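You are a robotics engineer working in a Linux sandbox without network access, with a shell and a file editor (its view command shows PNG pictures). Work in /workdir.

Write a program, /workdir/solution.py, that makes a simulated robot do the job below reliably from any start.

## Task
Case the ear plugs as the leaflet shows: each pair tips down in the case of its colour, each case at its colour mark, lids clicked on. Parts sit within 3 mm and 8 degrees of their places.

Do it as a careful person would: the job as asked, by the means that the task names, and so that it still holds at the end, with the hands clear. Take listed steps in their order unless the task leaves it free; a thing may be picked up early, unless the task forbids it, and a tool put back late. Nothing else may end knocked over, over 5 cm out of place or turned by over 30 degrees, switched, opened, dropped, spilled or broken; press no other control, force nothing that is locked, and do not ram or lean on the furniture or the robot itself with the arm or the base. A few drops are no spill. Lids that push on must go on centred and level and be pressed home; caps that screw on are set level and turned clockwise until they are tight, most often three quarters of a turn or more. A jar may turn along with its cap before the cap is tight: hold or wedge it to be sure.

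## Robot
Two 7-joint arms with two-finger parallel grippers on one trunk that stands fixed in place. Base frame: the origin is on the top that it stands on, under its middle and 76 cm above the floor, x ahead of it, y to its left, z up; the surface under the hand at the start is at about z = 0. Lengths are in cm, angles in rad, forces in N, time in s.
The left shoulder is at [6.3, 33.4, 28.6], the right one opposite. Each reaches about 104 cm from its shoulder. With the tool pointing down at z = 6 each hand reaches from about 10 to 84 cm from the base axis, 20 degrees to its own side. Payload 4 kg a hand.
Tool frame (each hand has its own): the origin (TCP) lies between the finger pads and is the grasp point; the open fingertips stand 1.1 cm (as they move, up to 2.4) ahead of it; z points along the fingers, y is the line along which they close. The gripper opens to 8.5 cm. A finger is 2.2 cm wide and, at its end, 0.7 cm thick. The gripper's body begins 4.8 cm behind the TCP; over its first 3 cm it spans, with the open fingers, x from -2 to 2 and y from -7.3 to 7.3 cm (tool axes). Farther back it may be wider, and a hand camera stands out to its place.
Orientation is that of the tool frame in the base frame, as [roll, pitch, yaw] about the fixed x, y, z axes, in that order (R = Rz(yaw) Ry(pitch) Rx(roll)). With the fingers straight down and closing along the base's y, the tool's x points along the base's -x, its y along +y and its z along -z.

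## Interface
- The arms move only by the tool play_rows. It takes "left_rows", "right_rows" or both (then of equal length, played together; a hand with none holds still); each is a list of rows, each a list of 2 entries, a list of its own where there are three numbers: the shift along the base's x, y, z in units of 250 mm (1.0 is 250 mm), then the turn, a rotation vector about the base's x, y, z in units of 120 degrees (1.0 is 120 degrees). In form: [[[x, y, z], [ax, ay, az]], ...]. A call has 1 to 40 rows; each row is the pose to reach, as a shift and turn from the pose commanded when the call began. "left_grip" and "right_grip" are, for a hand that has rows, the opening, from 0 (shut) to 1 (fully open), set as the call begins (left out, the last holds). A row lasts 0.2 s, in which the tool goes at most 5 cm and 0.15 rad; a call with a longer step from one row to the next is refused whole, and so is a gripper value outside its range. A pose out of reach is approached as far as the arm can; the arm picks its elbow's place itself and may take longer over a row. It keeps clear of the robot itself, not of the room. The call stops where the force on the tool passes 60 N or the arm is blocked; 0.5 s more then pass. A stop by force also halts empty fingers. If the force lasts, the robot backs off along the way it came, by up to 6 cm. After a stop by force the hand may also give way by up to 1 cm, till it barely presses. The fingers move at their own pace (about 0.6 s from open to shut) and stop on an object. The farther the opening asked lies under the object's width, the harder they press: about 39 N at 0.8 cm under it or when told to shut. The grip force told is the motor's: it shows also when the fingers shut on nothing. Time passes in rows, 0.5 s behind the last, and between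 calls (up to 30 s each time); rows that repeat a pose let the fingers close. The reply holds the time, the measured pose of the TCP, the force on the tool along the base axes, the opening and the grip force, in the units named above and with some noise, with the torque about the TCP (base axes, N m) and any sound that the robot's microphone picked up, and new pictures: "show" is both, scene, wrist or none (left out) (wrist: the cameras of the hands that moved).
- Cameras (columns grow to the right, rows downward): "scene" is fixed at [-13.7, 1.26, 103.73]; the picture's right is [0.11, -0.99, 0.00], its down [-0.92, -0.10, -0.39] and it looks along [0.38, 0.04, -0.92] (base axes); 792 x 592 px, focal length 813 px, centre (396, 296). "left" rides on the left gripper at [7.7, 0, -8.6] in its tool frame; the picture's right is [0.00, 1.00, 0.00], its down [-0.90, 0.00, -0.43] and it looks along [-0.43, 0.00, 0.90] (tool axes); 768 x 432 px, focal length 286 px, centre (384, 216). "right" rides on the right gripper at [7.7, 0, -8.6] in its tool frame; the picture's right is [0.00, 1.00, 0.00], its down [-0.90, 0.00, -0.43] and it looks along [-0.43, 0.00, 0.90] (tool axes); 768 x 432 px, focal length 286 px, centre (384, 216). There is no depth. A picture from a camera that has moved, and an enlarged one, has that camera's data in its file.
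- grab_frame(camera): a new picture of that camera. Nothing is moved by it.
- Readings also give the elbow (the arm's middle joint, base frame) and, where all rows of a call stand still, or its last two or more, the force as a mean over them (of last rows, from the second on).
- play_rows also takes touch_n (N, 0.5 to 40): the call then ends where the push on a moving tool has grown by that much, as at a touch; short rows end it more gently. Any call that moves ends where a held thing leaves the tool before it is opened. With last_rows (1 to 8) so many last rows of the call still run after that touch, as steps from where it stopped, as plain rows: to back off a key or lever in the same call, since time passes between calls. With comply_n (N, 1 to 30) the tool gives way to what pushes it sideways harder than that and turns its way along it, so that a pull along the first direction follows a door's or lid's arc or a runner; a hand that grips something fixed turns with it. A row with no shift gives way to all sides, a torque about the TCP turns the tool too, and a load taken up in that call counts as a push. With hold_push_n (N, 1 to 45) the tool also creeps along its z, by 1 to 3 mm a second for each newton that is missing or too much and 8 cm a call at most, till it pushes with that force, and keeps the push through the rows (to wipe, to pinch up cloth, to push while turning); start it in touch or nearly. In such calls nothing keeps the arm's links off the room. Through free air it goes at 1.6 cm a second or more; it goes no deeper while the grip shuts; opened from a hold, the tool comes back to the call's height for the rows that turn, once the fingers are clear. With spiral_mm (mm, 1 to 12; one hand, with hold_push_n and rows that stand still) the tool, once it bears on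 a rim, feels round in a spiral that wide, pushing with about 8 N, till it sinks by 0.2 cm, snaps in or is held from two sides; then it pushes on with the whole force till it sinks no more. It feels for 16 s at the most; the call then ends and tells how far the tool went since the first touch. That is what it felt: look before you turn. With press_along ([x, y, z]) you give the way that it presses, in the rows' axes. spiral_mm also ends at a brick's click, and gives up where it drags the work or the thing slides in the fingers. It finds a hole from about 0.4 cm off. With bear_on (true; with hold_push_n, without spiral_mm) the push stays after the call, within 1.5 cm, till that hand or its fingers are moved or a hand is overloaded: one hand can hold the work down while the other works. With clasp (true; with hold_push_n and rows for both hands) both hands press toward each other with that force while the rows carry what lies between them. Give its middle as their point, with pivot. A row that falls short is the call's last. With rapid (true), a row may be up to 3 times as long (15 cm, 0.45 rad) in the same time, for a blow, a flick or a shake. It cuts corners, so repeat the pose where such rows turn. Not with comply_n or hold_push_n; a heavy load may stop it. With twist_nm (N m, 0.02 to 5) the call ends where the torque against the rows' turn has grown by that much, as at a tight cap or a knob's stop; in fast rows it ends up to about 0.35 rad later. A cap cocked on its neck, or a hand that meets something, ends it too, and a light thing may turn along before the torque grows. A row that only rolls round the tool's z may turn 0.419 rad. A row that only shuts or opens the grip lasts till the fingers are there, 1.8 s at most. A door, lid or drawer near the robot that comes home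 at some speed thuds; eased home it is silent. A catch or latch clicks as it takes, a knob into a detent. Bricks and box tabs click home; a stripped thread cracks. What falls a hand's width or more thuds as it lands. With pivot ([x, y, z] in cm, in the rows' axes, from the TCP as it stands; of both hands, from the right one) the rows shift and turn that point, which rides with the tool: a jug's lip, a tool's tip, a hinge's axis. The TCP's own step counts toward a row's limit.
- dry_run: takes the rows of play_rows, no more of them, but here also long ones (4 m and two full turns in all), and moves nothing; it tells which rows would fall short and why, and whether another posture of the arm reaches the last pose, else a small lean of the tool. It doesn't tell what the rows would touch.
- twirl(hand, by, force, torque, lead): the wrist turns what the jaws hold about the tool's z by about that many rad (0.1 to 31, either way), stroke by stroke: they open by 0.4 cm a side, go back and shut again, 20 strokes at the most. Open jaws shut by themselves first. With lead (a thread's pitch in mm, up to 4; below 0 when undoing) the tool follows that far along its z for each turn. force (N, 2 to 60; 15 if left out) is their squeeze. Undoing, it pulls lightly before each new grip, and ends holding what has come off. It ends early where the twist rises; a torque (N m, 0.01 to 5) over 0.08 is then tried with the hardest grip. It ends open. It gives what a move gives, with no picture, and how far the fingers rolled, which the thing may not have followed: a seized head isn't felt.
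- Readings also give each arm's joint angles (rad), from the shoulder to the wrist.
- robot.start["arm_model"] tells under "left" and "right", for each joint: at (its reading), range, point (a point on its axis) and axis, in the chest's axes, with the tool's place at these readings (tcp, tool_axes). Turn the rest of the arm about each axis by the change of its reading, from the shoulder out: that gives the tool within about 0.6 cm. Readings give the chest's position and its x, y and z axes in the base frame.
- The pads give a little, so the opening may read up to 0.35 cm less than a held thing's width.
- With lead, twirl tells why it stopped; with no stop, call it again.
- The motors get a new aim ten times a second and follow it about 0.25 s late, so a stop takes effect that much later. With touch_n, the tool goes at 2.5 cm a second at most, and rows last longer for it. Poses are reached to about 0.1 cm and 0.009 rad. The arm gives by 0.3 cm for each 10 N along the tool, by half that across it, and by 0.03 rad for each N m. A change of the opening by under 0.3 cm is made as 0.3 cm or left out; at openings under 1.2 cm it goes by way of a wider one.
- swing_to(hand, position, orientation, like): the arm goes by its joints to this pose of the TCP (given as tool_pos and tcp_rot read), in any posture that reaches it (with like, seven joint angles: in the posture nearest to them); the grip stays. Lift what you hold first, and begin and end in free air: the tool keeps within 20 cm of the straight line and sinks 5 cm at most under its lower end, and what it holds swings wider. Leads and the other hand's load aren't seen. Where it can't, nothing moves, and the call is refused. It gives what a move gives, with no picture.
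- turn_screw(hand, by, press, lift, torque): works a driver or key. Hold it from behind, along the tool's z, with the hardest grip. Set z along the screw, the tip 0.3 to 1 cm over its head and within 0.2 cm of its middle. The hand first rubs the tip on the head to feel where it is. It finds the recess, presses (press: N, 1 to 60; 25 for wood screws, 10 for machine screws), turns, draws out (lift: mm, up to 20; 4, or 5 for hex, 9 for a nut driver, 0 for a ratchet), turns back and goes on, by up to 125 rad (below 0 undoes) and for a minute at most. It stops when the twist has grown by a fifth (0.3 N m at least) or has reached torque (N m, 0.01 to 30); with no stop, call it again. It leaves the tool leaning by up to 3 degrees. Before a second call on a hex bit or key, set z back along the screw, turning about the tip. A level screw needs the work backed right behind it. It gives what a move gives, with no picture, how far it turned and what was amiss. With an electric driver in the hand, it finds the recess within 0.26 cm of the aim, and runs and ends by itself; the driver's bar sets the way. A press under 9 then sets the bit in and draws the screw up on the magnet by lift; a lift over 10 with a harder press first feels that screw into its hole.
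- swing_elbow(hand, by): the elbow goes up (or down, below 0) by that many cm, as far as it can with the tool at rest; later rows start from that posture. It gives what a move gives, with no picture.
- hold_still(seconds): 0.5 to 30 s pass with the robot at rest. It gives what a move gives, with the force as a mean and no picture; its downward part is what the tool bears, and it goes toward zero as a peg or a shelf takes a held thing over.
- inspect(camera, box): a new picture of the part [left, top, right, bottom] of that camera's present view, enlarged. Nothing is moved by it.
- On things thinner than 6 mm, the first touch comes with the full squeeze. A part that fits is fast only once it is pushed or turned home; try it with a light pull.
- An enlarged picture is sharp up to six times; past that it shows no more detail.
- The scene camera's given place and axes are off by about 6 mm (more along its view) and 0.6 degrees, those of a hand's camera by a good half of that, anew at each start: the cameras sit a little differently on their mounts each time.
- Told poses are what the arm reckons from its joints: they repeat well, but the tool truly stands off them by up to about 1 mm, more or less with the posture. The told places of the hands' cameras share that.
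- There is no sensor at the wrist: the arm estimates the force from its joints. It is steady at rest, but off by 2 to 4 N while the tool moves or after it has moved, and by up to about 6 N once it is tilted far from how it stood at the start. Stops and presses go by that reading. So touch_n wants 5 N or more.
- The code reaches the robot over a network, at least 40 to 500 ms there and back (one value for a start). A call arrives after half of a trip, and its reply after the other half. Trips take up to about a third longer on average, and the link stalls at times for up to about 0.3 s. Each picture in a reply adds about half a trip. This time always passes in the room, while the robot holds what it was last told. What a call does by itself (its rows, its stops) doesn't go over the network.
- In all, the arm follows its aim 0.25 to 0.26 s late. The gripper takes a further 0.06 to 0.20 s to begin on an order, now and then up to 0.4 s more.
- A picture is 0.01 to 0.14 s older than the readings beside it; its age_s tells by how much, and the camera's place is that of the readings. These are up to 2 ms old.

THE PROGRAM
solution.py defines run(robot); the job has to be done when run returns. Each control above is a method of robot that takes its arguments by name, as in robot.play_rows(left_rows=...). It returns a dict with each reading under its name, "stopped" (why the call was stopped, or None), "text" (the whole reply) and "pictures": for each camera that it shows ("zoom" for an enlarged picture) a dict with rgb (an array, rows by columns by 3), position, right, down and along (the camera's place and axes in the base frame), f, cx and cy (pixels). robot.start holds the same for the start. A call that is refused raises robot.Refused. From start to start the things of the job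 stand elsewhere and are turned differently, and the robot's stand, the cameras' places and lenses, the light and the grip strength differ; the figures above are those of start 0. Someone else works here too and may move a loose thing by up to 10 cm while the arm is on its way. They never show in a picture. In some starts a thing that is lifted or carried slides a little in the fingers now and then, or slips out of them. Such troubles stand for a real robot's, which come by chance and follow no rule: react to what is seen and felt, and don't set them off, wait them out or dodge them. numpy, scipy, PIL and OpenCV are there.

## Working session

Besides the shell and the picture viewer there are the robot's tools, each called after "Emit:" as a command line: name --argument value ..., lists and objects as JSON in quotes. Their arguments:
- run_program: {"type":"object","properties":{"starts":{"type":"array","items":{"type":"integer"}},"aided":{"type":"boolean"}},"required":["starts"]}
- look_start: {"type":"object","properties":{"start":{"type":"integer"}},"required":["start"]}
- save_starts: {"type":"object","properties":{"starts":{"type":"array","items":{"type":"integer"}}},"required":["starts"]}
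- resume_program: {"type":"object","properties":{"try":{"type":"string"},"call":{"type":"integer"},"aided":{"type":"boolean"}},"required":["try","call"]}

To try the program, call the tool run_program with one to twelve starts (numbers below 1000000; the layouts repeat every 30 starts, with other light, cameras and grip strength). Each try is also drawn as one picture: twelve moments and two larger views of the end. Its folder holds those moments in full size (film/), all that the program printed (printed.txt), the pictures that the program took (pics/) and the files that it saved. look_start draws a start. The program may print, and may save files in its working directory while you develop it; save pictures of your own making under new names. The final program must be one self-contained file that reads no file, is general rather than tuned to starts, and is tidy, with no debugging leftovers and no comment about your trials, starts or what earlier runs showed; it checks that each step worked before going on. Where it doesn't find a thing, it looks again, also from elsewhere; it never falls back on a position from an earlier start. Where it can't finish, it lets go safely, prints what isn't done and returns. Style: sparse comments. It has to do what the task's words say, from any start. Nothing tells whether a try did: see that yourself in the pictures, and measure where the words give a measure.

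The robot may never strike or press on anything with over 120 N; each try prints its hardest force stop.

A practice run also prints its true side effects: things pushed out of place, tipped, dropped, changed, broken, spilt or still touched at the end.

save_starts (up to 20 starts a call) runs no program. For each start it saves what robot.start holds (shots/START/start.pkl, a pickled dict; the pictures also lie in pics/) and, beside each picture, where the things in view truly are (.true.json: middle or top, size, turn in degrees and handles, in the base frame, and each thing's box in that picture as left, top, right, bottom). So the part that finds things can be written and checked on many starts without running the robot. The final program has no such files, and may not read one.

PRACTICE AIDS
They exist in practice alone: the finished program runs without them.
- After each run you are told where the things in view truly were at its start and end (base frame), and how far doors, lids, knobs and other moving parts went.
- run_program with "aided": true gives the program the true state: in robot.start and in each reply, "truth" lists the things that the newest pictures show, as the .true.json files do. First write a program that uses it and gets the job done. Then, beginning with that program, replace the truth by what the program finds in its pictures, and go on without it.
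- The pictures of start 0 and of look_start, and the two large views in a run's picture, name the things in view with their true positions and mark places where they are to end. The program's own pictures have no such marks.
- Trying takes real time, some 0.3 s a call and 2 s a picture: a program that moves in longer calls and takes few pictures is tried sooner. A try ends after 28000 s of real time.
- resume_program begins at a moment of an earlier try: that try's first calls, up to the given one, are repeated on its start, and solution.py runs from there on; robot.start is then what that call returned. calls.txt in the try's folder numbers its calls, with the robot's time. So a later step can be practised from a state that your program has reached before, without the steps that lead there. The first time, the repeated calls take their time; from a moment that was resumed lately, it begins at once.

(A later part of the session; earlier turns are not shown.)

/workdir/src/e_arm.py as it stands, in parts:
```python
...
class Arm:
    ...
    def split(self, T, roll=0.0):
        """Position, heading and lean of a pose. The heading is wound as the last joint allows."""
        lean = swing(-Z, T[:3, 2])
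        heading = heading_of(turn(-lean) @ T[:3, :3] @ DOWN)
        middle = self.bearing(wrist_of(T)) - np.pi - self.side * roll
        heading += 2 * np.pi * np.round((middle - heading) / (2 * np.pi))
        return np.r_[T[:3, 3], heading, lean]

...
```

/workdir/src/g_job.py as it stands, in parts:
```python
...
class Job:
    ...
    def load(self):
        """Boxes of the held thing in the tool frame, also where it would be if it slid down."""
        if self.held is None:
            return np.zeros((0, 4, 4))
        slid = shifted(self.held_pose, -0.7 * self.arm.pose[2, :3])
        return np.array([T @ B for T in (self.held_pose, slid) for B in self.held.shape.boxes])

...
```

Emit:
run_program --starts '[199,201,202,203,204,205,206,207,208,209]'

```text
start 199: the program ran to its end; ended at 763 s after 599 calls; force stops 0; side effects: none; picture: runs/048_start199/film.png
truly, at the start (base frame, cm): sample case middle [23.6, 30.4, 2.0], turned -147.0 degrees; sample ear plug middle [17.7, -34.7, 2.4], turned -138.0 degrees; sample ear plug middle [31.7, -24.5, 2.4], turned 90.0 degrees; sample case middle [29.7, 14.5, 2.1], turned -98.0 degrees; sample ear plug middle [14.7, -20.6, 1.5], turned 112.0 degrees; sample ear plug middle [25.7, -37.4, 2.4], turned 46.0 degrees; sample case middle [32.0, 21.7, 2.1], turned -14.0 degrees; sample ear plug middle [20.0, -40.6, 1.5], turned 146.0 degrees; sample ear plug middle [30.5, -29.9, 2.4], turned -153.0 degrees; sample case middle [23.2, 16.7, 2.1], turned -23.0 degrees; sample ear plug middle [23.6, -27.9, 2.4], turned -164.0 degrees; sample ear plug middle [27.7, -32.4, 2.6], turned -90.0 degrees; sample case lid middle [36.7, 10.1, 2.1], turned 51.0 degrees; sample case lid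 middle [34.1, -1.0, 2.1], turned -123.0 degrees; sample case lid middle [36.8, -9.3, 2.1], turned 84.0 degrees; sample case lid middle [36.1, -16.5, 2.1], turned 142.0 degrees
truly, at the end (base frame, cm): sample case middle [25.5, 4.3, 3.5], turned 90.0 degrees; sample case middle [25.5, -2.0, 3.5], turned -90.0 degrees; sample case middle [25.5, -8.1, 3.5], turned -90.0 degrees; sample ear plug middle [25.5, -9.3, 4.4], turned 134.0 degrees; sample ear plug middle [25.5, -6.9, 4.4], turned -64.0 degrees; sample case middle [25.5, -14.4, 3.5], turned -90.0 degrees; sample ear plug middle [25.5, -13.2, 4.4], turned 104.0 degrees; sample ear plug middle [25.5, -15.5, 4.4], turned -74.0 degrees; sample case lid middle [25.5, -8.1, 5.4], turned 90.0 degrees; sample case lid middle [25.5, 4.3, 5.3], turned -90.0 degrees; sample case lid middle [25.5, -2.0, 5.3], turned 90.0 degrees; sample case lid middle [25.5, -14.4, 5.3], turned 90.0 degrees; camera head middle [25.3, -64.6, 38.6], turned to -0.0 degrees (shut -45.0, open 45.0); camera swivel arm middle [25.6, -63.5, 38.3], turned to -0.0 degrees (shut -90.0, open 90.0); mobile phone middle [20.3, -70.5, 32.4], turned -112.0 degrees; pocket camera middle [25.0, -65.1, 33.4], turned -112.0 degrees
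truly, parts that move: camera swivel arm turns from -90 (shut) to 90 (open) degrees: -0 at the start, -0 to -0 on the way, -0 at the end; camera head turns from -45 (shut) to 45 (open) degrees: -0 at the start, -0 to -0 on the way, -0 at the end
All done.

start 201: the program ran to its end; ended at 777 s after 654 calls; force stops 0; side effects: none; picture: runs/048_start201/film.png
truly, at the start (base frame, cm): sample case middle [14.9, 22.7, 1.9], turned 173.0 degrees; sample ear plug middle [16.3, -33.8, 2.4], turned -176.0 degrees; sample ear plug middle [27.7, -24.0, 2.6], turned -90.0 degrees; sample case middle [26.9, 15.9, 2.1], turned 24.0 degrees; sample ear plug middle [17.0, -23.3, 2.4], turned 156.0 degrees; sample ear plug middle [32.7, -35.5, 2.4], turned 82.0 degrees; sample case middle [26.3, 23.9, 2.1], turned -28.0 degrees; sample ear plug middle [25.0, -38.9, 2.4], turned 0.0 degrees; sample ear plug middle [31.2, -30.7, 2.4], turned -5.0 degrees; sample case middle [14.1, 11.2, 1.8], turned -22.0 degrees; sample ear plug middle [14.8, -26.3, 1.5], turned -14.0 degrees; sample ear plug middle [27.7, -32.4, 2.6], turned -90.0 degrees; sample case lid middle [34.3, 6.5, 2.1], turned 45.0 degrees; sample case lid middle [35.3, -0.6, 2.1], turned -96.0 degrees; sample case lid middle [35.9, -8.7, 2.1], turned -28.0 degrees; sample case lid middle [37.1, -19.3, 2.1], turned 129.0 degrees
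truly, at the end (base frame, cm): sample case middle [25.0, 4.3, 3.5], turned 91.0 degrees; sample ear plug middle [25.0, 5.5, 4.4], turned -103.0 degrees; sample ear plug middle [25.1, 3.2, 4.4], turned -90.0 degrees; sample case middle [25.2, -1.9, 3.5], turned 91.0 degrees; sample ear plug middle [25.2, -0.8, 4.4], turned 165.0 degrees; sample ear plug middle [25.2, -3.0, 4.4], turned 74.0 degrees; sample case middle [25.4, -8.1, 3.5], turned -89.0 degrees; sample ear plug middle [25.4, -9.3, 4.4], turned 15.0 degrees; sample ear plug middle [25.3, -7.0, 4.4], turned 86.0 degrees; sample case middle [25.4, -14.3, 3.5], turned 91.0 degrees; sample ear plug middle [25.4, -13.1, 4.4], turned -88.0 degrees; sample ear plug middle [25.5, -15.4, 4.4], turned -94.0 degrees; sample case lid middle [25.0, 4.3, 5.3], turned 91.0 degrees; sample case lid middle [25.4, -8.2, 5.4], turned -89.0 degrees; sample case lid middle [25.4, -14.3, 5.3], turned -89.0 degrees; sample case lid middle [25.2, -1.9, 5.3], turned 91.0 degrees
All done.

start 202: the program ran to its end; ended at 10 s after 3 calls; force stops 0; side effects: none; picture: runs/048_start202/film.png
truly, at the start (base frame, cm): sample case middle [26.3, 28.5, 2.1], turned -84.0 degrees; sample ear plug middle [22.3, -26.9, 2.4], turned -139.0 degrees; sample ear plug middle [38.5, -18.8, 2.4], turned -44.0 degrees; sample case middle [34.7, 19.5, 2.1], turned -98.0 degrees; sample ear plug middle [23.5, -17.0, 2.4], turned -63.0 degrees; sample ear plug middle [34.7, -35.6, 1.5], turned -65.0 degrees; sample case middle [32.6, 29.1, 2.1], turned 21.0 degrees; sample ear plug middle [30.8, -29.7, 2.4], turned -78.0 degrees; sample ear plug middle [36.9, -22.8, 2.4], turned 8.0 degrees; sample case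 middle [21.1, 23.7, 2.1], turned 88.0 degrees; sample ear plug middle [21.9, -24.0, 2.4], turned 6.0 degrees; sample ear plug middle [38.7, -26.2, 2.4], turned -24.0 degrees; sample case lid middle [40.3, 13.2, 2.1], turned -86.0 degrees; sample case lid middle [40.3, 4.4, 2.1], turned -96.0 degrees; sample case lid middle [41.1, -5.6, 2.1], turned -64.0 degrees; sample case lid middle [43.5, -13.6, 2.1], turned 90.0 degrees
truly, at the end (base frame, cm): sample case middle [26.3, 28.5, 2.1], turned -84.0 degrees; sample ear plug middle [22.3, -26.9, 2.4], turned -139.0 degrees; sample ear plug middle [38.5, -18.8, 2.4], turned -44.0 degrees; sample case middle [34.7, 19.5, 2.1], turned -98.0 degrees; sample ear plug middle [23.5, -17.0, 2.4], turned -63.0 degrees; sample ear plug middle [34.7, -35.6, 1.5], turned -65.0 degrees; sample case middle [32.6, 29.1, 2.1], turned 21.0 degrees; sample ear plug middle [30.8, -29.7, 2.4], turned -78.0 degrees; sample ear plug middle [36.9, -22.8, 2.4], turned 8.0 degrees; sample case middle [21.1, 23.7, 2.1], turned 88.0 degrees; sample ear plug middle [21.9, -24.0, 2.4], turned 6.0 degrees; sample ear plug middle [38.7, -26.2, 2.4], turned -24.0 degrees; sample case lid middle [40.3, 13.2, 2.1], turned -86.0 degrees; sample case lid middle [40.3, 4.4, 2.1], turned -96.0 degrees; sample case lid middle [41.1, -5.6, 2.1], turned -64.0 degrees; sample case lid middle [43.5, -13.6, 2.1], turned 90.0 degrees
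Stopped: the left arm didn't get there: out of reach.
Not done: everything

start 203: the program ran to its end; ended at 948 s after 670 calls; force stops 0; side effects: none; picture: runs/048_start203/film.png
truly, at the start (base frame, cm): sample case middle [25.2, 33.0, 2.1], turned -83.0 degrees; sample ear plug middle [22.4, -25.9, 2.4], turned 110.0 degrees; sample ear plug middle [32.7, -19.0, 2.6], turned -90.0 degrees; sample case middle [32.4, 20.4, 2.1], turned -101.0 degrees; sample ear plug middle [29.0, -16.9, 2.4], turned -124.0 degrees; sample ear plug middle [31.2, -36.6, 0.6], turned -167.0 degrees; sample case middle [37.0, 30.2, 2.1], turned -79.0 degrees; sample ear plug middle [22.7, -29.5, 1.5], turned 137.0 degrees; sample ear plug middle [32.7, -23.2, 2.6], turned -90.0 degrees; sample case middle [20.0, 25.0, 2.0], turned 17.0 degrees; sample ear plug middle [22.9, -22.3, 2.4], turned 141.0 degrees; sample ear plug middle [37.8, -24.9, 2.4], turned 139.0 degrees; sample case lid middle [40.0, 16.6, 2.1], turned 96.0 degrees; sample case lid middle [40.3, 4.4, 2.1], turned -96.0 degrees; sample case lid middle [40.3, -4.4, 2.1], turned -87.0 degrees; sample case lid middle [40.3, -13.2, 2.1], turned -92.0 degrees
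truly, at the end (base frame, cm): sample case middle [30.5, 9.3, 3.5], turned -90.0 degrees; sample ear plug middle [30.6, 10.4, 4.4], turned 104.0 degrees; sample case middle [30.5, 3.1, 3.5], turned -90.0 degrees; sample ear plug middle [30.5, 4.2, 4.4], turned -47.0 degrees; sample ear plug middle [30.6, 1.9, 4.4], turned 53.0 degrees; sample case middle [30.5, -3.1, 3.5], turned -90.0 degrees; sample ear plug middle [30.4, -4.2, 4.4], turned 125.0 degrees; sample ear plug middle [30.5, -1.9, 4.4], turned -92.0 degrees; sample case middle [30.5, -9.3, 3.5], turned 90.0 degrees; sample ear plug middle [30.6, -10.5, 4.4], turned -145.0 degrees; sample ear plug middle [30.5, -8.2, 4.4], turned 137.0 degrees; sample case lid middle [30.5, -9.3, 5.3], turned 90.0 degrees; sample case lid middle [30.6, 9.3, 5.4], turned -90.0 degrees; sample case lid middle [30.5, 3.1, 5.3], turned -90.0 degrees; sample case lid middle [30.5, -3.1, 5.3], turned -90.0 degrees; mobile phone middle [25.3, -65.5, 32.4], turned -112.0 degrees
All done.

start 204: the program ran to its end; ended at 1111 s after 790 calls; force stops 0; side effects: none; picture: runs/048_start204/film.png
truly, at the start (base frame, cm): sample ear plug middle [17.9, -34.6, 2.4], turned 171.0 degrees; sample ear plug middle [33.6, -24.7, 2.4], turned 154.0 degrees; sample case middle [28.2, 12.6, 2.1], turned -111.0 degrees; sample ear plug middle [17.2, -22.0, 2.4], turned -43.0 degrees; sample ear plug middle [24.5, -37.9, 2.4], turned -51.0 degrees; sample ear plug middle [20.8, -41.1, 1.5], turned 41.0 degrees; sample ear plug middle [27.7, -28.2, 2.6], turned -90.0 degrees; sample case middle [13.9, 10.2, 1.6], turned 94.0 degrees; sample ear plug middle [17.6, -26.9, 2.4], turned 2.0 degrees; sample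 ear plug middle [33.5, -33.1, 2.4], turned -104.0 degrees; sample case lid middle [35.3, 8.2, 2.1], turned -86.0 degrees; sample case lid middle [36.4, -0.1, 2.1], turned 10.0 degrees; sample case lid middle [35.3, -9.4, 2.1], turned -87.0 degrees; sample case lid middle [39.0, -19.0, 2.1], turned -74.0 degrees; sampler leaflet middle [51.2, 8.8, 13.3], turned -90.0 degrees; ear plug case lid middle [60.3, -18.7, 2.8], turned to 26.0 degrees (shut 0.0, open 170.0)
truly, at the end (base frame, cm): sample case middle [25.5, 4.3, 3.5], turned -90.0 degrees; sample ear plug middle [25.5, 3.1, 4.4], turned -134.0 degrees; sample ear plug middle [25.4, 5.5, 4.4], turned 162.0 degrees; sample case middle [25.5, -1.9, 3.5], turned -90.0 degrees; sample ear plug middle [25.5, -3.1, 4.4], turned 67.0 degrees; sample ear plug middle [25.5, -0.8, 4.4], turned -47.0 degrees; sample case middle [25.5, -8.1, 3.5], turned -90.0 degrees; sample ear plug middle [25.5, -6.9, 4.4], turned 22.0 degrees; sample ear plug middle [25.5, -9.2, 4.4], turned -95.0 degrees; sample case middle [25.5, -14.3, 3.5], turned 90.0 degrees; sample ear plug middle [25.5, -13.2, 4.4], turned 5.0 degrees; sample ear plug middle [25.5, -15.5, 4.4], turned -106.0 degrees; sample case lid middle [25.5, 4.3, 5.4], turned -90.0 degrees; sample case lid middle [25.5, -8.1, 5.3], turned 90.0 degrees; sample case lid middle [25.5, -14.3, 5.3], turned -90.0 degrees; sample case lid middle [25.5, -1.9, 5.3], turned -90.0 degrees
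truly, parts that move: ear plug case lid turns from 0 (shut) to 170 (open) degrees: 26 at the start, 26 to 26 on the way, 26 at the end; right mouse button slides from 0 (shut) to 1 (open) mm: -0 at the start, -0 to -0 on the way, -0 at the end
red plug: the left arm didn't get there: stopped in row 4 (left hand): the held thing left the tool; the commanded pose is now the measured one
teal plug: the left arm didn't get there: stopped in row 4 (left hand): the held thing left the tool; the commanded pose is now the measured one
red lid: the left arm didn't get there: stopped in row 4 (left hand): the held thing left the tool; the commanded pose is now the measured one
All done.

start 205: the program ran to its end; ended at 834 s after 655 calls; force stops 0; side effects: none; picture: runs/048_start205/film.png
truly, at the start (base frame, cm): sample case middle [17.6, 29.0, 2.1], turned 4.0 degrees; sample ear plug middle [32.3, -25.9, 2.4], turned -87.0 degrees; sample case middle [28.7, 16.3, 2.1], turned 82.0 degrees; sample ear plug middle [24.3, -37.9, 2.4], turned 79.0 degrees; sample case middle [29.4, 26.5, 2.1], turned -133.0 degrees; sample ear plug middle [21.8, -41.3, 1.5], turned 149.0 degrees; sample ear plug middle [27.7, -28.2, 2.6], turned -90.0 degrees; sample ear plug middle [24.1, -34.6, 2.4], turned 172.0 degrees; sample case lid middle [35.8, 12.7, 2.1], turned -91.0 degrees; sample case lid middle [36.7, 4.8, 2.1], turned 86.0 degrees; sample case lid middle [35.3, -9.4, 2.1], turned -87.0 degrees; sample case lid middle [36.7, -19.1, 2.1], turned 125.0 degrees; sampler leaflet middle [51.0, 8.5, 13.3], turned -90.0 degrees; demonstration ear block middle [21.5, 43.4, 2.1], turned -90.0 degrees; sample stand middle [24.3, -5.0, 2.0],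 turned -90.0 degrees; grey parts board middle [27.5, -5.0, 1.4], turned -90.0 degrees
truly, at the end (base frame, cm): sample case middle [25.5, 4.2, 3.5], turned 90.0 degrees; sample case middle [25.5, -1.9, 3.5], turned 90.0 degrees; sample case middle [25.6, -8.2, 3.5], turned -90.0 degrees; sample ear plug middle [25.5, -7.0, 4.4], turned 138.0 degrees; sample ear plug middle [25.5, -9.3, 4.4], turned -94.0 degrees; sample case middle [25.5, -14.3, 3.5], turned -90.0 degrees; sample ear plug middle [25.5, -13.2, 4.4], turned -108.0 degrees; sample ear plug middle [25.5, -15.5, 4.4], turned 78.0 degrees; sample case lid middle [25.5, -1.9, 5.3], turned -90.0 degrees; sample case lid middle [25.5, 4.2, 5.3], turned 90.0 degrees; sample case lid middle [25.6, -8.2, 5.3], turned -90.0 degrees; sample case lid middle [25.5, -14.3, 5.3], turned 90.0 degrees; camera head middle [25.3, -64.6, 38.6], turned to -0.0 degrees (shut -45.0, open 45.0); camera swivel arm middle [25.6, -63.5, 38.3], turned to -0.0 degrees (shut -90.0, open 90.0); mobile phone middle [20.3, -70.5, 32.4], turned -112.0 degrees; pocket camera middle [25.0, -65.1, 33.4], turned -112.0 degrees
truly, parts that move: ear plug case lid turns from 0 (shut) to 170 (open) degrees: 26 at the start, 26 to 26 on the way, 26 at the end; right mouse button slides from 0 (shut) to 1 (open) mm: -0 at the start, -0 to -0 on the way, -0 at the end; mouse wheel turns from 0 (shut) to 360 (open) degrees: -0 at the start, -0 to -0 on the way, -0 at the end; left mouse button slides from 0 (shut) to 1 (open) mm: -0 at the start, -0 to -0 on the way, -0 at the end; camera head turns from -45 (shut) to 45 (open) degrees: -0 at the start, -0 to -0 on the way, -0 at the end; camera swivel arm turns from -90 (shut) to 90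 (open) degrees: -0 at the start, -0 to -0 on the way, -0 at the end
white plug: the left arm didn't get there: stopped in row 4 (left hand): the held thing left the tool; the commanded pose is now the measured one
purple lid: the clear lid isn't where it was
All done.

start 206: the program ran to its end; ended at 901 s after 632 calls; force stops 0; side effects: none; picture: runs/048_start206/film.png
truly, at the start (base frame, cm): sample case middle [27.1, 37.6, 2.1], turned 26.0 degrees; sample ear plug middle [24.3, -25.1, 2.4], turned 139.0 degrees; sample ear plug middle [36.3, -11.6, 2.4], turned 15.0 degrees; sample case middle [33.3, 22.7, 2.1], turned 128.0 degrees; sample ear plug middle [23.9, -11.7, 2.4], turned -100.0 degrees; sample ear plug middle [29.3, -27.6, 2.4], turned -86.0 degrees; sample case middle [34.6, 35.7, 2.1], turned -59.0 degrees; sample ear plug middle [21.3, -28.3, 2.4], turned -97.0 degrees; sample ear plug middle [35.6, -19.6, 2.4], turned 124.0 degrees; sample case middle [19.6, 24.8, 1.9], turned -3.0 degrees; sample ear plug middle [22.5, -19.9, 2.4], turned -19.0 degrees; sample ear plug middle [32.7, -22.4, 2.6], turned -90.0 degrees; sample case lid middle [40.3, 18.2, 2.1], turned -86.0 degrees; sample case lid middle [40.3, 9.4, 2.1], turned -96.0 degrees; sample case lid middle [40.3, 0.6, 2.1], turned -87.0 degrees; sample case lid middle [41.1, -9.1, 2.1], turned -87.0 degrees
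truly, at the end (base frame, cm): sample case middle [30.5, 14.3, 3.5], turned 90.0 degrees; sample ear plug middle [30.5, 13.2, 4.4], turned 138.0 degrees; sample ear plug middle [30.6, 15.5, 4.4], turned -3.0 degrees; sample case middle [30.5, 8.1, 3.5], turned 90.0 degrees; sample ear plug middle [30.5, 6.9, 4.4], turned 18.0 degrees; sample ear plug middle [30.5, 9.3, 4.4], turned 13.0 degrees; sample case middle [30.5, 1.8, 3.5], turned -90.0 degrees; sample ear plug middle [30.6, 0.7, 4.4], turned -102.0 degrees; sample ear plug middle [30.5, 3.0, 4.4], turned -138.0 degrees; sample case middle [30.5, -4.3, 3.5], turned -90.0 degrees; sample ear plug middle [30.6, -3.2, 4.4], turned -16.0 degrees; sample ear plug middle [30.6, -5.5, 4.4], turned -85.0 degrees; sample case lid middle [30.6, 1.8, 5.4], turned -90.0 degrees; sample case lid middle [30.5, 14.3, 5.3], turned -90.0 degrees; sample case lid middle [30.5, 8.1, 5.4], turned -90.0 degrees; sample case lid middle [30.5, -4.3, 5.3], turned -90.0 degrees
truly, parts that move: right mouse button slides from 0 (shut) to 1 (open) mm: -0 at the start, -0 to -0 on the way, -0 at the end
purple case: the purple case isn't where it was
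All done.

start 207: the program ran to its end; ended at 804 s after 660 calls; force stops 0; side effects: none; picture: runs/048_start207/film.png
truly, at the start (base frame, cm): sample case middle [14.2, 26.3, 1.8], turned 148.0 degrees; sample ear plug middle [24.1, -26.5, 2.4], turned -159.0 degrees; sample case middle [24.3, 12.6, 2.1], turned 84.0 degrees; sample ear plug middle [14.0, -20.8, 0.6], turned -94.0 degrees; sample ear plug middle [27.9, -40.8, 1.5], turned -86.0 degrees; sample case middle [27.6, 20.4, 2.1], turned -167.0 degrees; sample ear plug middle [27.7, -28.2, 2.6], turned -90.0 degrees; sample case middle [15.7, 15.1, 2.1], turned -30.0 degrees; sample ear plug middle [32.7, -33.9, 2.4], turned 93.0 degrees; sample case lid middle [35.3, 8.2, 2.1], turned -86.0 degrees; sample case lid middle [35.3, -0.6, 2.1], turned -96.0 degrees; sample case lid middle [35.3, -9.4, 2.1], turned -87.0 degrees; sample case lid middle [35.3, -18.2, 2.1], turned -92.0 degrees; sampler leaflet middle [51.0, 8.5, 13.3], turned -90.0 degrees; sample stand middle [24.3, -5.0, 2.0], turned -90.0 degrees; grey parts board middle [27.5, -5.0, 1.4], turned -90.0 degrees
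truly, at the end (base frame, cm): sample case middle [25.5, 4.2, 3.5], turned 90.0 degrees; sample case middle [25.6, -2.0, 3.5], turned 90.0 degrees; sample case middle [25.5, -8.1, 3.5], turned -90.0 degrees; sample ear plug middle [25.5, -7.0, 4.4], turned -72.0 degrees; sample ear plug middle [25.6, -9.2, 4.4], turned -79.0 degrees; sample case middle [25.5, -14.3, 3.5], turned -90.0 degrees; sample ear plug middle [25.5, -15.4, 4.4], turned 18.0 degrees; sample ear plug middle [25.5, -13.2, 4.4], turned 86.0 degrees; sample case lid middle [25.5, 4.2, 5.3], turned -90.0 degrees; sample case lid middle [25.6, -2.0, 5.3], turned -90.0 degrees; sample case lid middle [25.5, -8.1, 5.3], turned -90.0 degrees; sample case lid middle [25.5, -14.3, 5.3], turned -90.0 degrees; camera head middle [25.3, -64.5, 38.6], turned to -0.0 degrees (shut -45.0, open 45.0); camera swivel arm middle [25.6, -63.5, 38.3], turned to -0.0 degrees (shut -90.0, open 90.0); mobile phone middle [20.3, -70.4, 32.4], turned -112.0 degrees; pocket camera middle [25.0, -65.1, 33.4], turned -112.0 degrees
truly, parts that move: ear plug case lid turns from 0 (shut) to 170 (open) degrees: 26 at the start, 26 to 26 on the way, 26 at the end; right mouse button slides from 0 (shut) to 1 (open) mm: -0 at the start, -0 to -0 on the way, -0 at the end; left mouse button slides from 0 (shut) to 1 (open) mm: -0 at the start, -0 to -0 on the way, -0 at the end; camera head turns from -45 (shut) to 45 (open) degrees: -0 at the start, -0 to -0 on the way, -0 at the end; camera swivel arm turns from -90 (shut) to 90 (open) degrees: -0 at the start, -0 to -0 on the way, -0 at the end
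red plug: the left arm didn't get there: stopped in row 6 (left hand): the held thing left the tool; the commanded pose is now the measured one
All done.

start 208: the program ran to its end; ended at 767 s after 700 calls; force stops 0; side effects: none; picture: runs/048_start208/film.png
truly, at the start (base frame, cm): sample case middle [22.6, 35.6, 1.9], turned -25.0 degrees; sample ear plug middle [18.2, -25.0, 2.4], turned -107.0 degrees; sample ear plug middle [31.8, -20.7, 2.4], turned -147.0 degrees; sample case middle [33.0, 22.2, 2.1], turned 175.0 degrees; sample ear plug middle [18.4, -17.8, 2.4], turned -54.0 degrees; sample ear plug middle [27.0, -36.5, 0.6], turned -173.0 degrees; sample case middle [30.9, 32.5, 2.1], turned 106.0 degrees; sample ear plug middle [17.0, -35.7, 1.5], turned -165.0 degrees; sample ear plug middle [27.7, -23.2, 2.6], turned -90.0 degrees; sample case middle [14.2, 21.8, 1.7], turned 88.0 degrees; sample ear plug middle [21.3, -23.2, 2.6], turned -90.0 degrees; sample ear plug middle [33.6, -26.9, 2.4], turned 158.0 degrees; sample case lid middle [35.3, 13.2, 2.1], turned -86.0 degrees; sample case lid middle [35.3, 4.4, 2.1], turned -96.0 degrees; sample case lid middle [35.3, -4.4, 2.1], turned -87.0 degrees; sample case lid middle [35.3, -13.2, 2.1], turned -92.0 degrees
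truly, at the end (base frame, cm): sample case middle [25.5, 9.3, 3.5], turned -90.0 degrees; sample ear plug middle [25.5, 8.1, 4.4], turned -18.0 degrees; sample ear plug middle [25.5, 10.4, 4.4], turned -146.0 degrees; sample case middle [25.5, 3.1, 3.5], turned 90.0 degrees; sample ear plug middle [25.5, 4.3, 4.4], turned 34.0 degrees; sample ear plug middle [25.5, 2.0, 4.4], turned 45.0 degrees; sample case middle [25.6, -3.1, 3.5], turned 90.0 degrees; sample ear plug middle [25.6, -1.9, 4.4], turned 112.0 degrees; sample ear plug middle [25.6, -4.3, 4.4], turned -85.0 degrees; sample case middle [25.5, -9.3, 3.5], turned 90.0 degrees; sample ear plug middle [25.5, -10.5, 4.4], turned -103.0 degrees; sample ear plug middle [25.5, -8.2, 4.4], turned 163.0 degrees; sample case lid middle [25.5, 3.1, 5.3], turned -90.0 degrees; sample case lid middle [25.6, -3.1, 5.3], turned -90.0 degrees; sample case lid middle [25.5, 9.3, 5.3], turned -90.0 degrees; sample case lid middle [25.5, -9.3, 5.3], turned -90.0 degrees
white lid: the clear lid isn't where it was
All done.

start 209: the program ran to its end; ended at 1145 s after 820 calls; force stops 0; side effects: none; picture: runs/048_start209/film.png
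truly, at the start (base frame, cm): sample case middle [22.3, 26.6, 2.1], turned -177.0 degrees; sample ear plug middle [30.0, -27.1, 2.4], turned -178.0 degrees; sample ear plug middle [34.9, -16.4, 2.4], turned 95.0 degrees; sample case middle [34.7, 19.5, 2.1], turned -98.0 degrees; sample ear plug middle [26.3, -16.3, 2.4], turned 106.0 degrees; sample ear plug middle [38.3, -32.4, 2.4], turned 60.0 degrees; sample case middle [36.9, 33.0, 2.1], turned -121.0 degrees; sample ear plug middle [24.2, -30.6, 2.4], turned -165.0 degrees; sample ear plug middle [32.7, -23.2, 2.6], turned -90.0 degrees; sample case middle [28.0, 17.5, 2.1], turned 114.0 degrees; sample ear plug middle [19.5, -25.3, 1.5], turned -158.0 degrees; sample ear plug middle [32.7, -27.4, 2.6], turned -90.0 degrees; sample case lid middle [40.3, 13.2, 2.1], turned -86.0 degrees; sample case lid middle [40.3, 4.4, 2.1], turned -96.0 degrees; sample case lid middle [40.3, -4.4, 2.1], turned -87.0 degrees; sample case lid middle [40.3, -13.2, 2.1], turned -92.0 degrees
truly, at the end (base frame, cm): sample case middle [30.5, 9.3, 3.5], turned -90.0 degrees; sample ear plug middle [30.5, 8.2, 4.4], turned -80.0 degrees; sample ear plug middle [30.5, 10.4, 4.4], turned 150.0 degrees; sample case middle [30.5, 3.1, 3.5], turned -90.0 degrees; sample ear plug middle [30.5, 1.9, 4.4], turned 109.0 degrees; sample case middle [30.5, -3.1, 3.5], turned -90.0 degrees; sample ear plug middle [30.5, -4.2, 4.4], turned -166.0 degrees; sample ear plug middle [30.5, -1.9, 4.4], turned -96.0 degrees; sample case middle [30.5, -9.3, 3.5], turned 90.0 degrees; sample ear plug middle [30.5, -8.2, 4.4], turned -161.0 degrees; sample ear plug middle [30.5, -10.5, 4.4], turned -42.0 degrees; sample case lid middle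 [30.5, -9.3, 5.3], turned -90.0 degrees; sample case lid middle [30.5, 9.3, 5.3], turned -90.0 degrees; sample case lid middle [30.5, 3.1, 5.4], turned -90.0 degrees; sample case lid middle [30.5, -3.1, 5.3], turned -90.0 degrees; mobile phone middle [25.3, -65.5, 32.4], turned -112.0 degrees
truly, parts that move: camera head turns from -45 (shut) to 45 (open) degrees: -0 at the start, -0 to -0 on the way, -0 at the end; camera swivel arm turns from -90 (shut) to 90 (open) degrees: -0 at the start, -0 to -0 on the way, -0 at the end; right mouse button slides from 0 (shut) to 1 (open) mm: -0 at the start, -0 to -0 on the way, -0 at the end; mouse wheel turns from 0 (shut) to 360 (open) degrees: -0 at the start, -0 to -0 on the way, -0 at the end
white plug: the left arm didn't get there: stopped in row 7 (left hand): the held thing left the tool; the commanded pose is now the measured one
All done.
```

Emit:
save_starts --starts '[202,204,205,207]'

```text
shots/202: start.pkl, pics/000_scene.true.json, pics/000_right.true.json, pics/000_left.true.json
shots/204: start.pkl, pics/000_scene.true.json, pics/000_right.true.json, pics/000_left.true.json
shots/205: start.pkl, pics/000_scene.true.json, pics/000_right.true.json, pics/000_left.true.json
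shots/207: start.pkl, pics/000_scene.true.json, pics/000_right.true.json, pics/000_left.true.json
```

```bash
cd /workdir; cat runs/048_start202/calls.txt; python3 - <<'E'
import pickle,glob,numpy as np
for d in sorted(glob.glob('shots/*'),key=lambda d:int(d.split('/')[1]))[-9:]:
    s=pickle.load(open(d+'/start.pkl','rb'))
    print(d,*[(np.round(s[h+'_tool_pos']).tolist(),round(s[h+'_tcp_rot'][2],1),np.round(s[h+'_joint angles'],1).tolist()) for h in('left','right')])
print(len(glob.glob('shots/*')))
E
```

```text
1 2.2 s swing_elbow
2 5.2 s play_rows
3 9.6 s play_rows
shots/25 ([45.0, 41.0, 36.0], 3.1, [0.6, 0.3, 1.1, 1.5, -0.3, 1.5, -2.7]) ([38.0, 1.0, 30.0], -3.1, [0.8, 0.4, -0.1, 1.4, 0.0, 1.3, 2.3])
shots/26 ([42.0, 50.0, 27.0], -3.1, [0.0, 0.3, 0.6, 1.7, -0.2, 1.2, -2.5]) ([38.0, 2.0, 33.0], 3.1, [0.8, 0.4, 0.0, 1.3, -0.0, 1.4, 2.3])
shots/27 ([47.0, 42.0, 29.0], -3.1, [0.3, 0.3, 0.6, 1.6, -0.2, 1.3, -2.7]) ([38.0, 1.0, 32.0], -3.1, [0.8, 0.4, 0.0, 1.4, -0.0, 1.4, 2.3])
shots/28 ([43.0, 45.0, 33.0], 3.1, [0.5, 0.3, 1.1, 1.6, -0.3, 1.4, -2.5]) ([37.0, 6.0, 32.0], -3.1, [0.9, 0.5, 0.0, 1.2, -0.0, 1.5, 2.2])
shots/29 ([43.0, 39.0, 30.0], 3.1, [0.8, 0.3, 1.3, 1.7, -0.3, 1.4, -2.6]) ([38.0, -1.0, 28.0], -3.1, [0.7, 0.4, -0.1, 1.5, 0.0, 1.3, 2.3])
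shots/202 ([37.0, 40.0, 33.0], -3.1, [-2.3, -0.6, -1.2, 1.7, -0.6, 1.6, -2.1]) ([38.0, 0.0, 36.0], 3.1, [0.8, 0.4, 0.0, 1.3, -0.0, 1.5, 2.3])
shots/204 ([48.0, 33.0, 30.0], -3.1, [-0.7, 0.5, -1.1, 1.5, 0.4, 1.4, 2.7]) ([45.0, -9.0, 31.0], 3.1, [0.3, 0.4, -0.4, 1.4, 0.2, 1.4, 2.5])
shots/205 ([44.0, 43.0, 26.0], -3.1, [0.2, 0.3, 0.6, 1.8, -0.2, 1.2, -2.7]) ([38.0, 1.0, 33.0], 3.1, [0.8, 0.4, 0.0, 1.3, -0.0, 1.4, 2.3])
shots/207 ([50.0, 36.0, 27.0], -3.1, [0.6, 0.4, 1.0, 1.6, -0.4, 1.3, -2.7]) ([38.0, -1.0, 30.0], -3.1, [0.8, 0.4, -0.0, 1.4, 0.0, 1.3, 2.3])
34
```

Emit:
save_starts --starts '[900,901,902,903,904,905,906,907,908,909,910,911,912,913,914,915,916,917,918,919]'

```text
shots/900: start.pkl, pics/000_scene.true.json, pics/000_right.true.json, pics/000_left.true.json
shots/901: start.pkl, pics/000_scene.true.json, pics/000_right.true.json, pics/000_left.true.json
shots/902: start.pkl, pics/000_scene.true.json, pics/000_right.true.json, pics/000_left.true.json
shots/903: start.pkl, pics/000_scene.true.json, pics/000_right.true.json, pics/000_left.true.json
shots/904: start.pkl, pics/000_scene.true.json, pics/000_right.true.json, pics/000_left.true.json
shots/905: start.pkl, pics/000_scene.true.json, pics/000_right.true.json, pics/000_left.true.json
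shots/906: start.pkl, pics/000_scene.true.json, pics/000_right.true.json, pics/000_left.true.json
shots/907: start.pkl, pics/000_scene.true.json, pics/000_right.true.json, pics/000_left.true.json
shots/908: start.pkl, pics/000_scene.true.json, pics/000_right.true.json, pics/000_left.true.json
shots/909: start.pkl, pics/000_scene.true.json, pics/000_right.true.json, pics/000_left.true.json
shots/910: start.pkl, pics/000_scene.true.json, pics/000_right.true.json, pics/000_left.true.json
shots/911: start.pkl, pics/000_scene.true.json, pics/000_right.true.json, pics/000_left.true.json
shots/912: start.pkl, pics/000_scene.true.json, pics/000_right.true.json, pics/000_left.true.json
shots/913: start.pkl, pics/000_scene.true.json, pics/000_right.true.json, pics/000_left.true.json
shots/914: start.pkl, pics/000_scene.true.json, pics/000_right.true.json, pics/000_left.true.json
shots/915: start.pkl, pics/000_scene.true.json, pics/000_right.true.json, pics/000_left.true.json
shots/916: start.pkl, pics/000_scene.true.json, pics/000_right.true.json, pics/000_left.true.json
shots/917: start.pkl, pics/000_scene.true.json, pics/000_right.true.json, pics/000_left.true.json
shots/918: start.pkl, pics/000_scene.true.json, pics/000_right.true.json, pics/000_left.true.json
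shots/919: start.pkl, pics/000_scene.true.json, pics/000_right.true.json, pics/000_left.true.json
```

Emit:
save_starts --starts '[920,921,922,923,924,925,926,927,928,929,930,931,932,933,934,935,936,937,938,939]'

```text
shots/920: start.pkl, pics/000_scene.true.json, pics/000_right.true.json, pics/000_left.true.json
shots/921: start.pkl, pics/000_scene.true.json, pics/000_right.true.json, pics/000_left.true.json
shots/922: start.pkl, pics/000_scene.true.json, pics/000_right.true.json, pics/000_left.true.json
shots/923: start.pkl, pics/000_scene.true.json, pics/000_right.true.json, pics/000_left.true.json
shots/924: start.pkl, pics/000_scene.true.json, pics/000_right.true.json, pics/000_left.true.json
shots/925: start.pkl, pics/000_scene.true.json, pics/000_right.true.json, pics/000_left.true.json
shots/926: start.pkl, pics/000_scene.true.json, pics/000_right.true.json, pics/000_left.true.json
shots/927: start.pkl, pics/000_scene.true.json, pics/000_right.true.json, pics/000_left.true.json
shots/928: start.pkl, pics/000_scene.true.json, pics/000_right.true.json, pics/000_left.true.json
shots/929: start.pkl, pics/000_scene.true.json, pics/000_right.true.json, pics/000_left.true.json
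shots/930: start.pkl, pics/000_scene.true.json, pics/000_right.true.json, pics/000_left.true.json
shots/931: start.pkl, pics/000_scene.true.json, pics/000_right.true.json, pics/000_left.true.json
shots/932: start.pkl, pics/000_scene.true.json, pics/000_right.true.json, pics/000_left.true.json
shots/933: start.pkl, pics/000_scene.true.json, pics/000_right.true.json, pics/000_left.true.json
shots/934: start.pkl, pics/000_scene.true.json, pics/000_right.true.json, pics/000_left.true.json
shots/935: start.pkl, pics/000_scene.true.json, pics/000_right.true.json, pics/000_left.true.json
shots/936: start.pkl, pics/000_scene.true.json, pics/000_right.true.json, pics/000_left.true.json
shots/937: start.pkl, pics/000_scene.true.json, pics/000_right.true.json, pics/000_left.true.json
shots/938: start.pkl, pics/000_scene.true.json, pics/000_right.true.json, pics/000_left.true.json
shots/939: start.pkl, pics/000_scene.true.json, pics/000_right.true.json, pics/000_left.true.json
```

```bash
cd /workdir; python3 - <<'E'
import pickle,glob,numpy as np
np.set_printoptions(precision=1,suppress=True,linewidth=200)
P={h:[] for h in('left','right')}
for d in sorted(glob.glob('shots/*'),key=lambda d:int(d.split('/')[1])):
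    s=pickle.load(open(d+'/start.pkl','rb'))
    for h in P:
        q=np.array(s[h+'_joint angles']); P[h].append(np.r_[s[h+'_tool_pos'],q])
        if q[1]<.1 or abs(q[2])>1.5 or q[5]<.5 or (q[6]>0)==(h=='left'): print(d[6:],h,np.array(s[h+'_tool_pos']),q,np.array(s[h+'_elbow']))
for h in P: print(h,len(P[h]),np.min(P[h],0),np.max(P[h],0))
for h in P:
    Q=[]
    for f in glob.glob('runs/04[567]*/trace.pkl'):
        Q+=[(t[4][h+'_joint angles']) for t in pickle.load(open(f,'rb')) if h+'_rows' in t[5] and h+'_joint angles' in t[4]]
    Q=np.array(Q); print(h,len(Q)); print(np.percentile(Q,[0,.5,50,99.5,100],axis=0))
E
grep -h "unflip" runs/04[567]*/out.txt | head
```

```text
3 left [42.4 34.  26.5] [-1.   0.5 -1.4  1.8  0.5  1.3  2.6] [16.4 49.6 65.9]
4 left [43.2 33.  31. ] [-0.9  0.5 -1.5  1.6  0.5  1.5  2.6] [17.3 50.5 65.2]
8 left [44.2 31.6 31.6] [-0.9  0.5 -1.4  1.6  0.5  1.5  2.5] [18.5 49.6 65.2]
21 left [37.5 26.6 35.6] [ 0.   0.  -0.2  1.7  0.   1.4  2.9] [ 7.1 33.5 70.6]
24 left [45.5 29.9 32. ] [-0.8  0.5 -1.3  1.6  0.5  1.5  2.6] [19.1 46.8 66.1]
202 left [37.  39.9 32.7] [-2.3 -0.6 -1.2  1.7 -0.6  1.6 -2.1] [21.6 12.5 61.9]
204 left [47.5 33.  30. ] [-0.7  0.5 -1.1  1.5  0.5  1.4  2.7] [19.6 46.7 66. ]
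903 left [44.1 31.8 30.7] [-0.9  0.5 -1.4  1.6  0.5  1.4  2.6] [18.3 49.4 65.3]
907 left [44.8 30.7 28. ] [-0.8  0.6 -1.5  1.7  0.6  1.4  2.4] [21.9 51.9 62.7]
908 left [41.3 35.4 34.9] [ 2.  -0.6  1.4  1.6  0.6  1.6  2.5] [15.7 53.8 63.9]
910 left [38.7 38.2 32.7] [ 1.9 -0.7  1.2  1.8  0.7  1.7  2.4] [15.8 59.3 59.9]
924 left [40.4 36.3 29.1] [ 1.9 -0.7  1.4  1.8  0.6  1.5  2.5] [16.2 56.2 62.2]
928 left [35.  52.1 35.4] [-0.2  0.1  0.4  1.6 -0.   1.4 -2.5] [ 9.3 34.3 70.5]
931 left [42.3 34.1 28.4] [ 2.1 -0.8  1.4  1.8  0.7  1.6  2.3] [21.2 57.5 59.2]
933 left [43.3 33.1 29.5] [ 2.1 -0.8  1.4  1.7  0.7  1.6  2.3] [22.2 56.5 59.5]
938 left [36.7 27.5 36.1] [ 2.  -0.5  1.2  1.7  0.5  1.6  2.4] [15.  50.1 66. ]
left 74 [35.  26.6 25.2 -2.3 -0.8 -1.5  1.3 -0.6  1.2 -2.7] [53.6 63.  36.1  2.1  0.6  1.5  1.9  0.7  1.7  2.9]
right 74 [36.6 -9.4 25.2  0.2  0.2 -0.5  1.2 -0.   1.2  2.2] [53.5  6.2 35.8  0.9  0.6  0.1  1.6  0.3  1.5  2.5]
left 5139
[[-1.3 -0.2 -1.6  0.5 -1.2  0.1 -2.8]
 [-1.   0.  -1.3  0.6 -0.8  0.2 -2.5]
 [ 0.9  0.6 -0.1  1.8  0.   0.8  0.3]
 [ 1.7  1.2  1.4  2.5  0.8  2.   2.5]
 [ 1.9  1.3  1.9  2.5  1.5  2.   3.1]]
right 3522
[[-1.1 -0.5 -1.5  0.1 -1.2 -0.1 -2.9]
 [-0.9 -0.1 -1.3  0.4 -1.   0.2 -2.5]
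 [ 1.   0.5 -0.   1.9 -0.1  0.7  0.4]
 [ 2.   1.3  1.7  2.5  0.9  2.   2.2]
 [ 3.1  1.4  2.1  2.5  1.3  2.1  2.9]]
```

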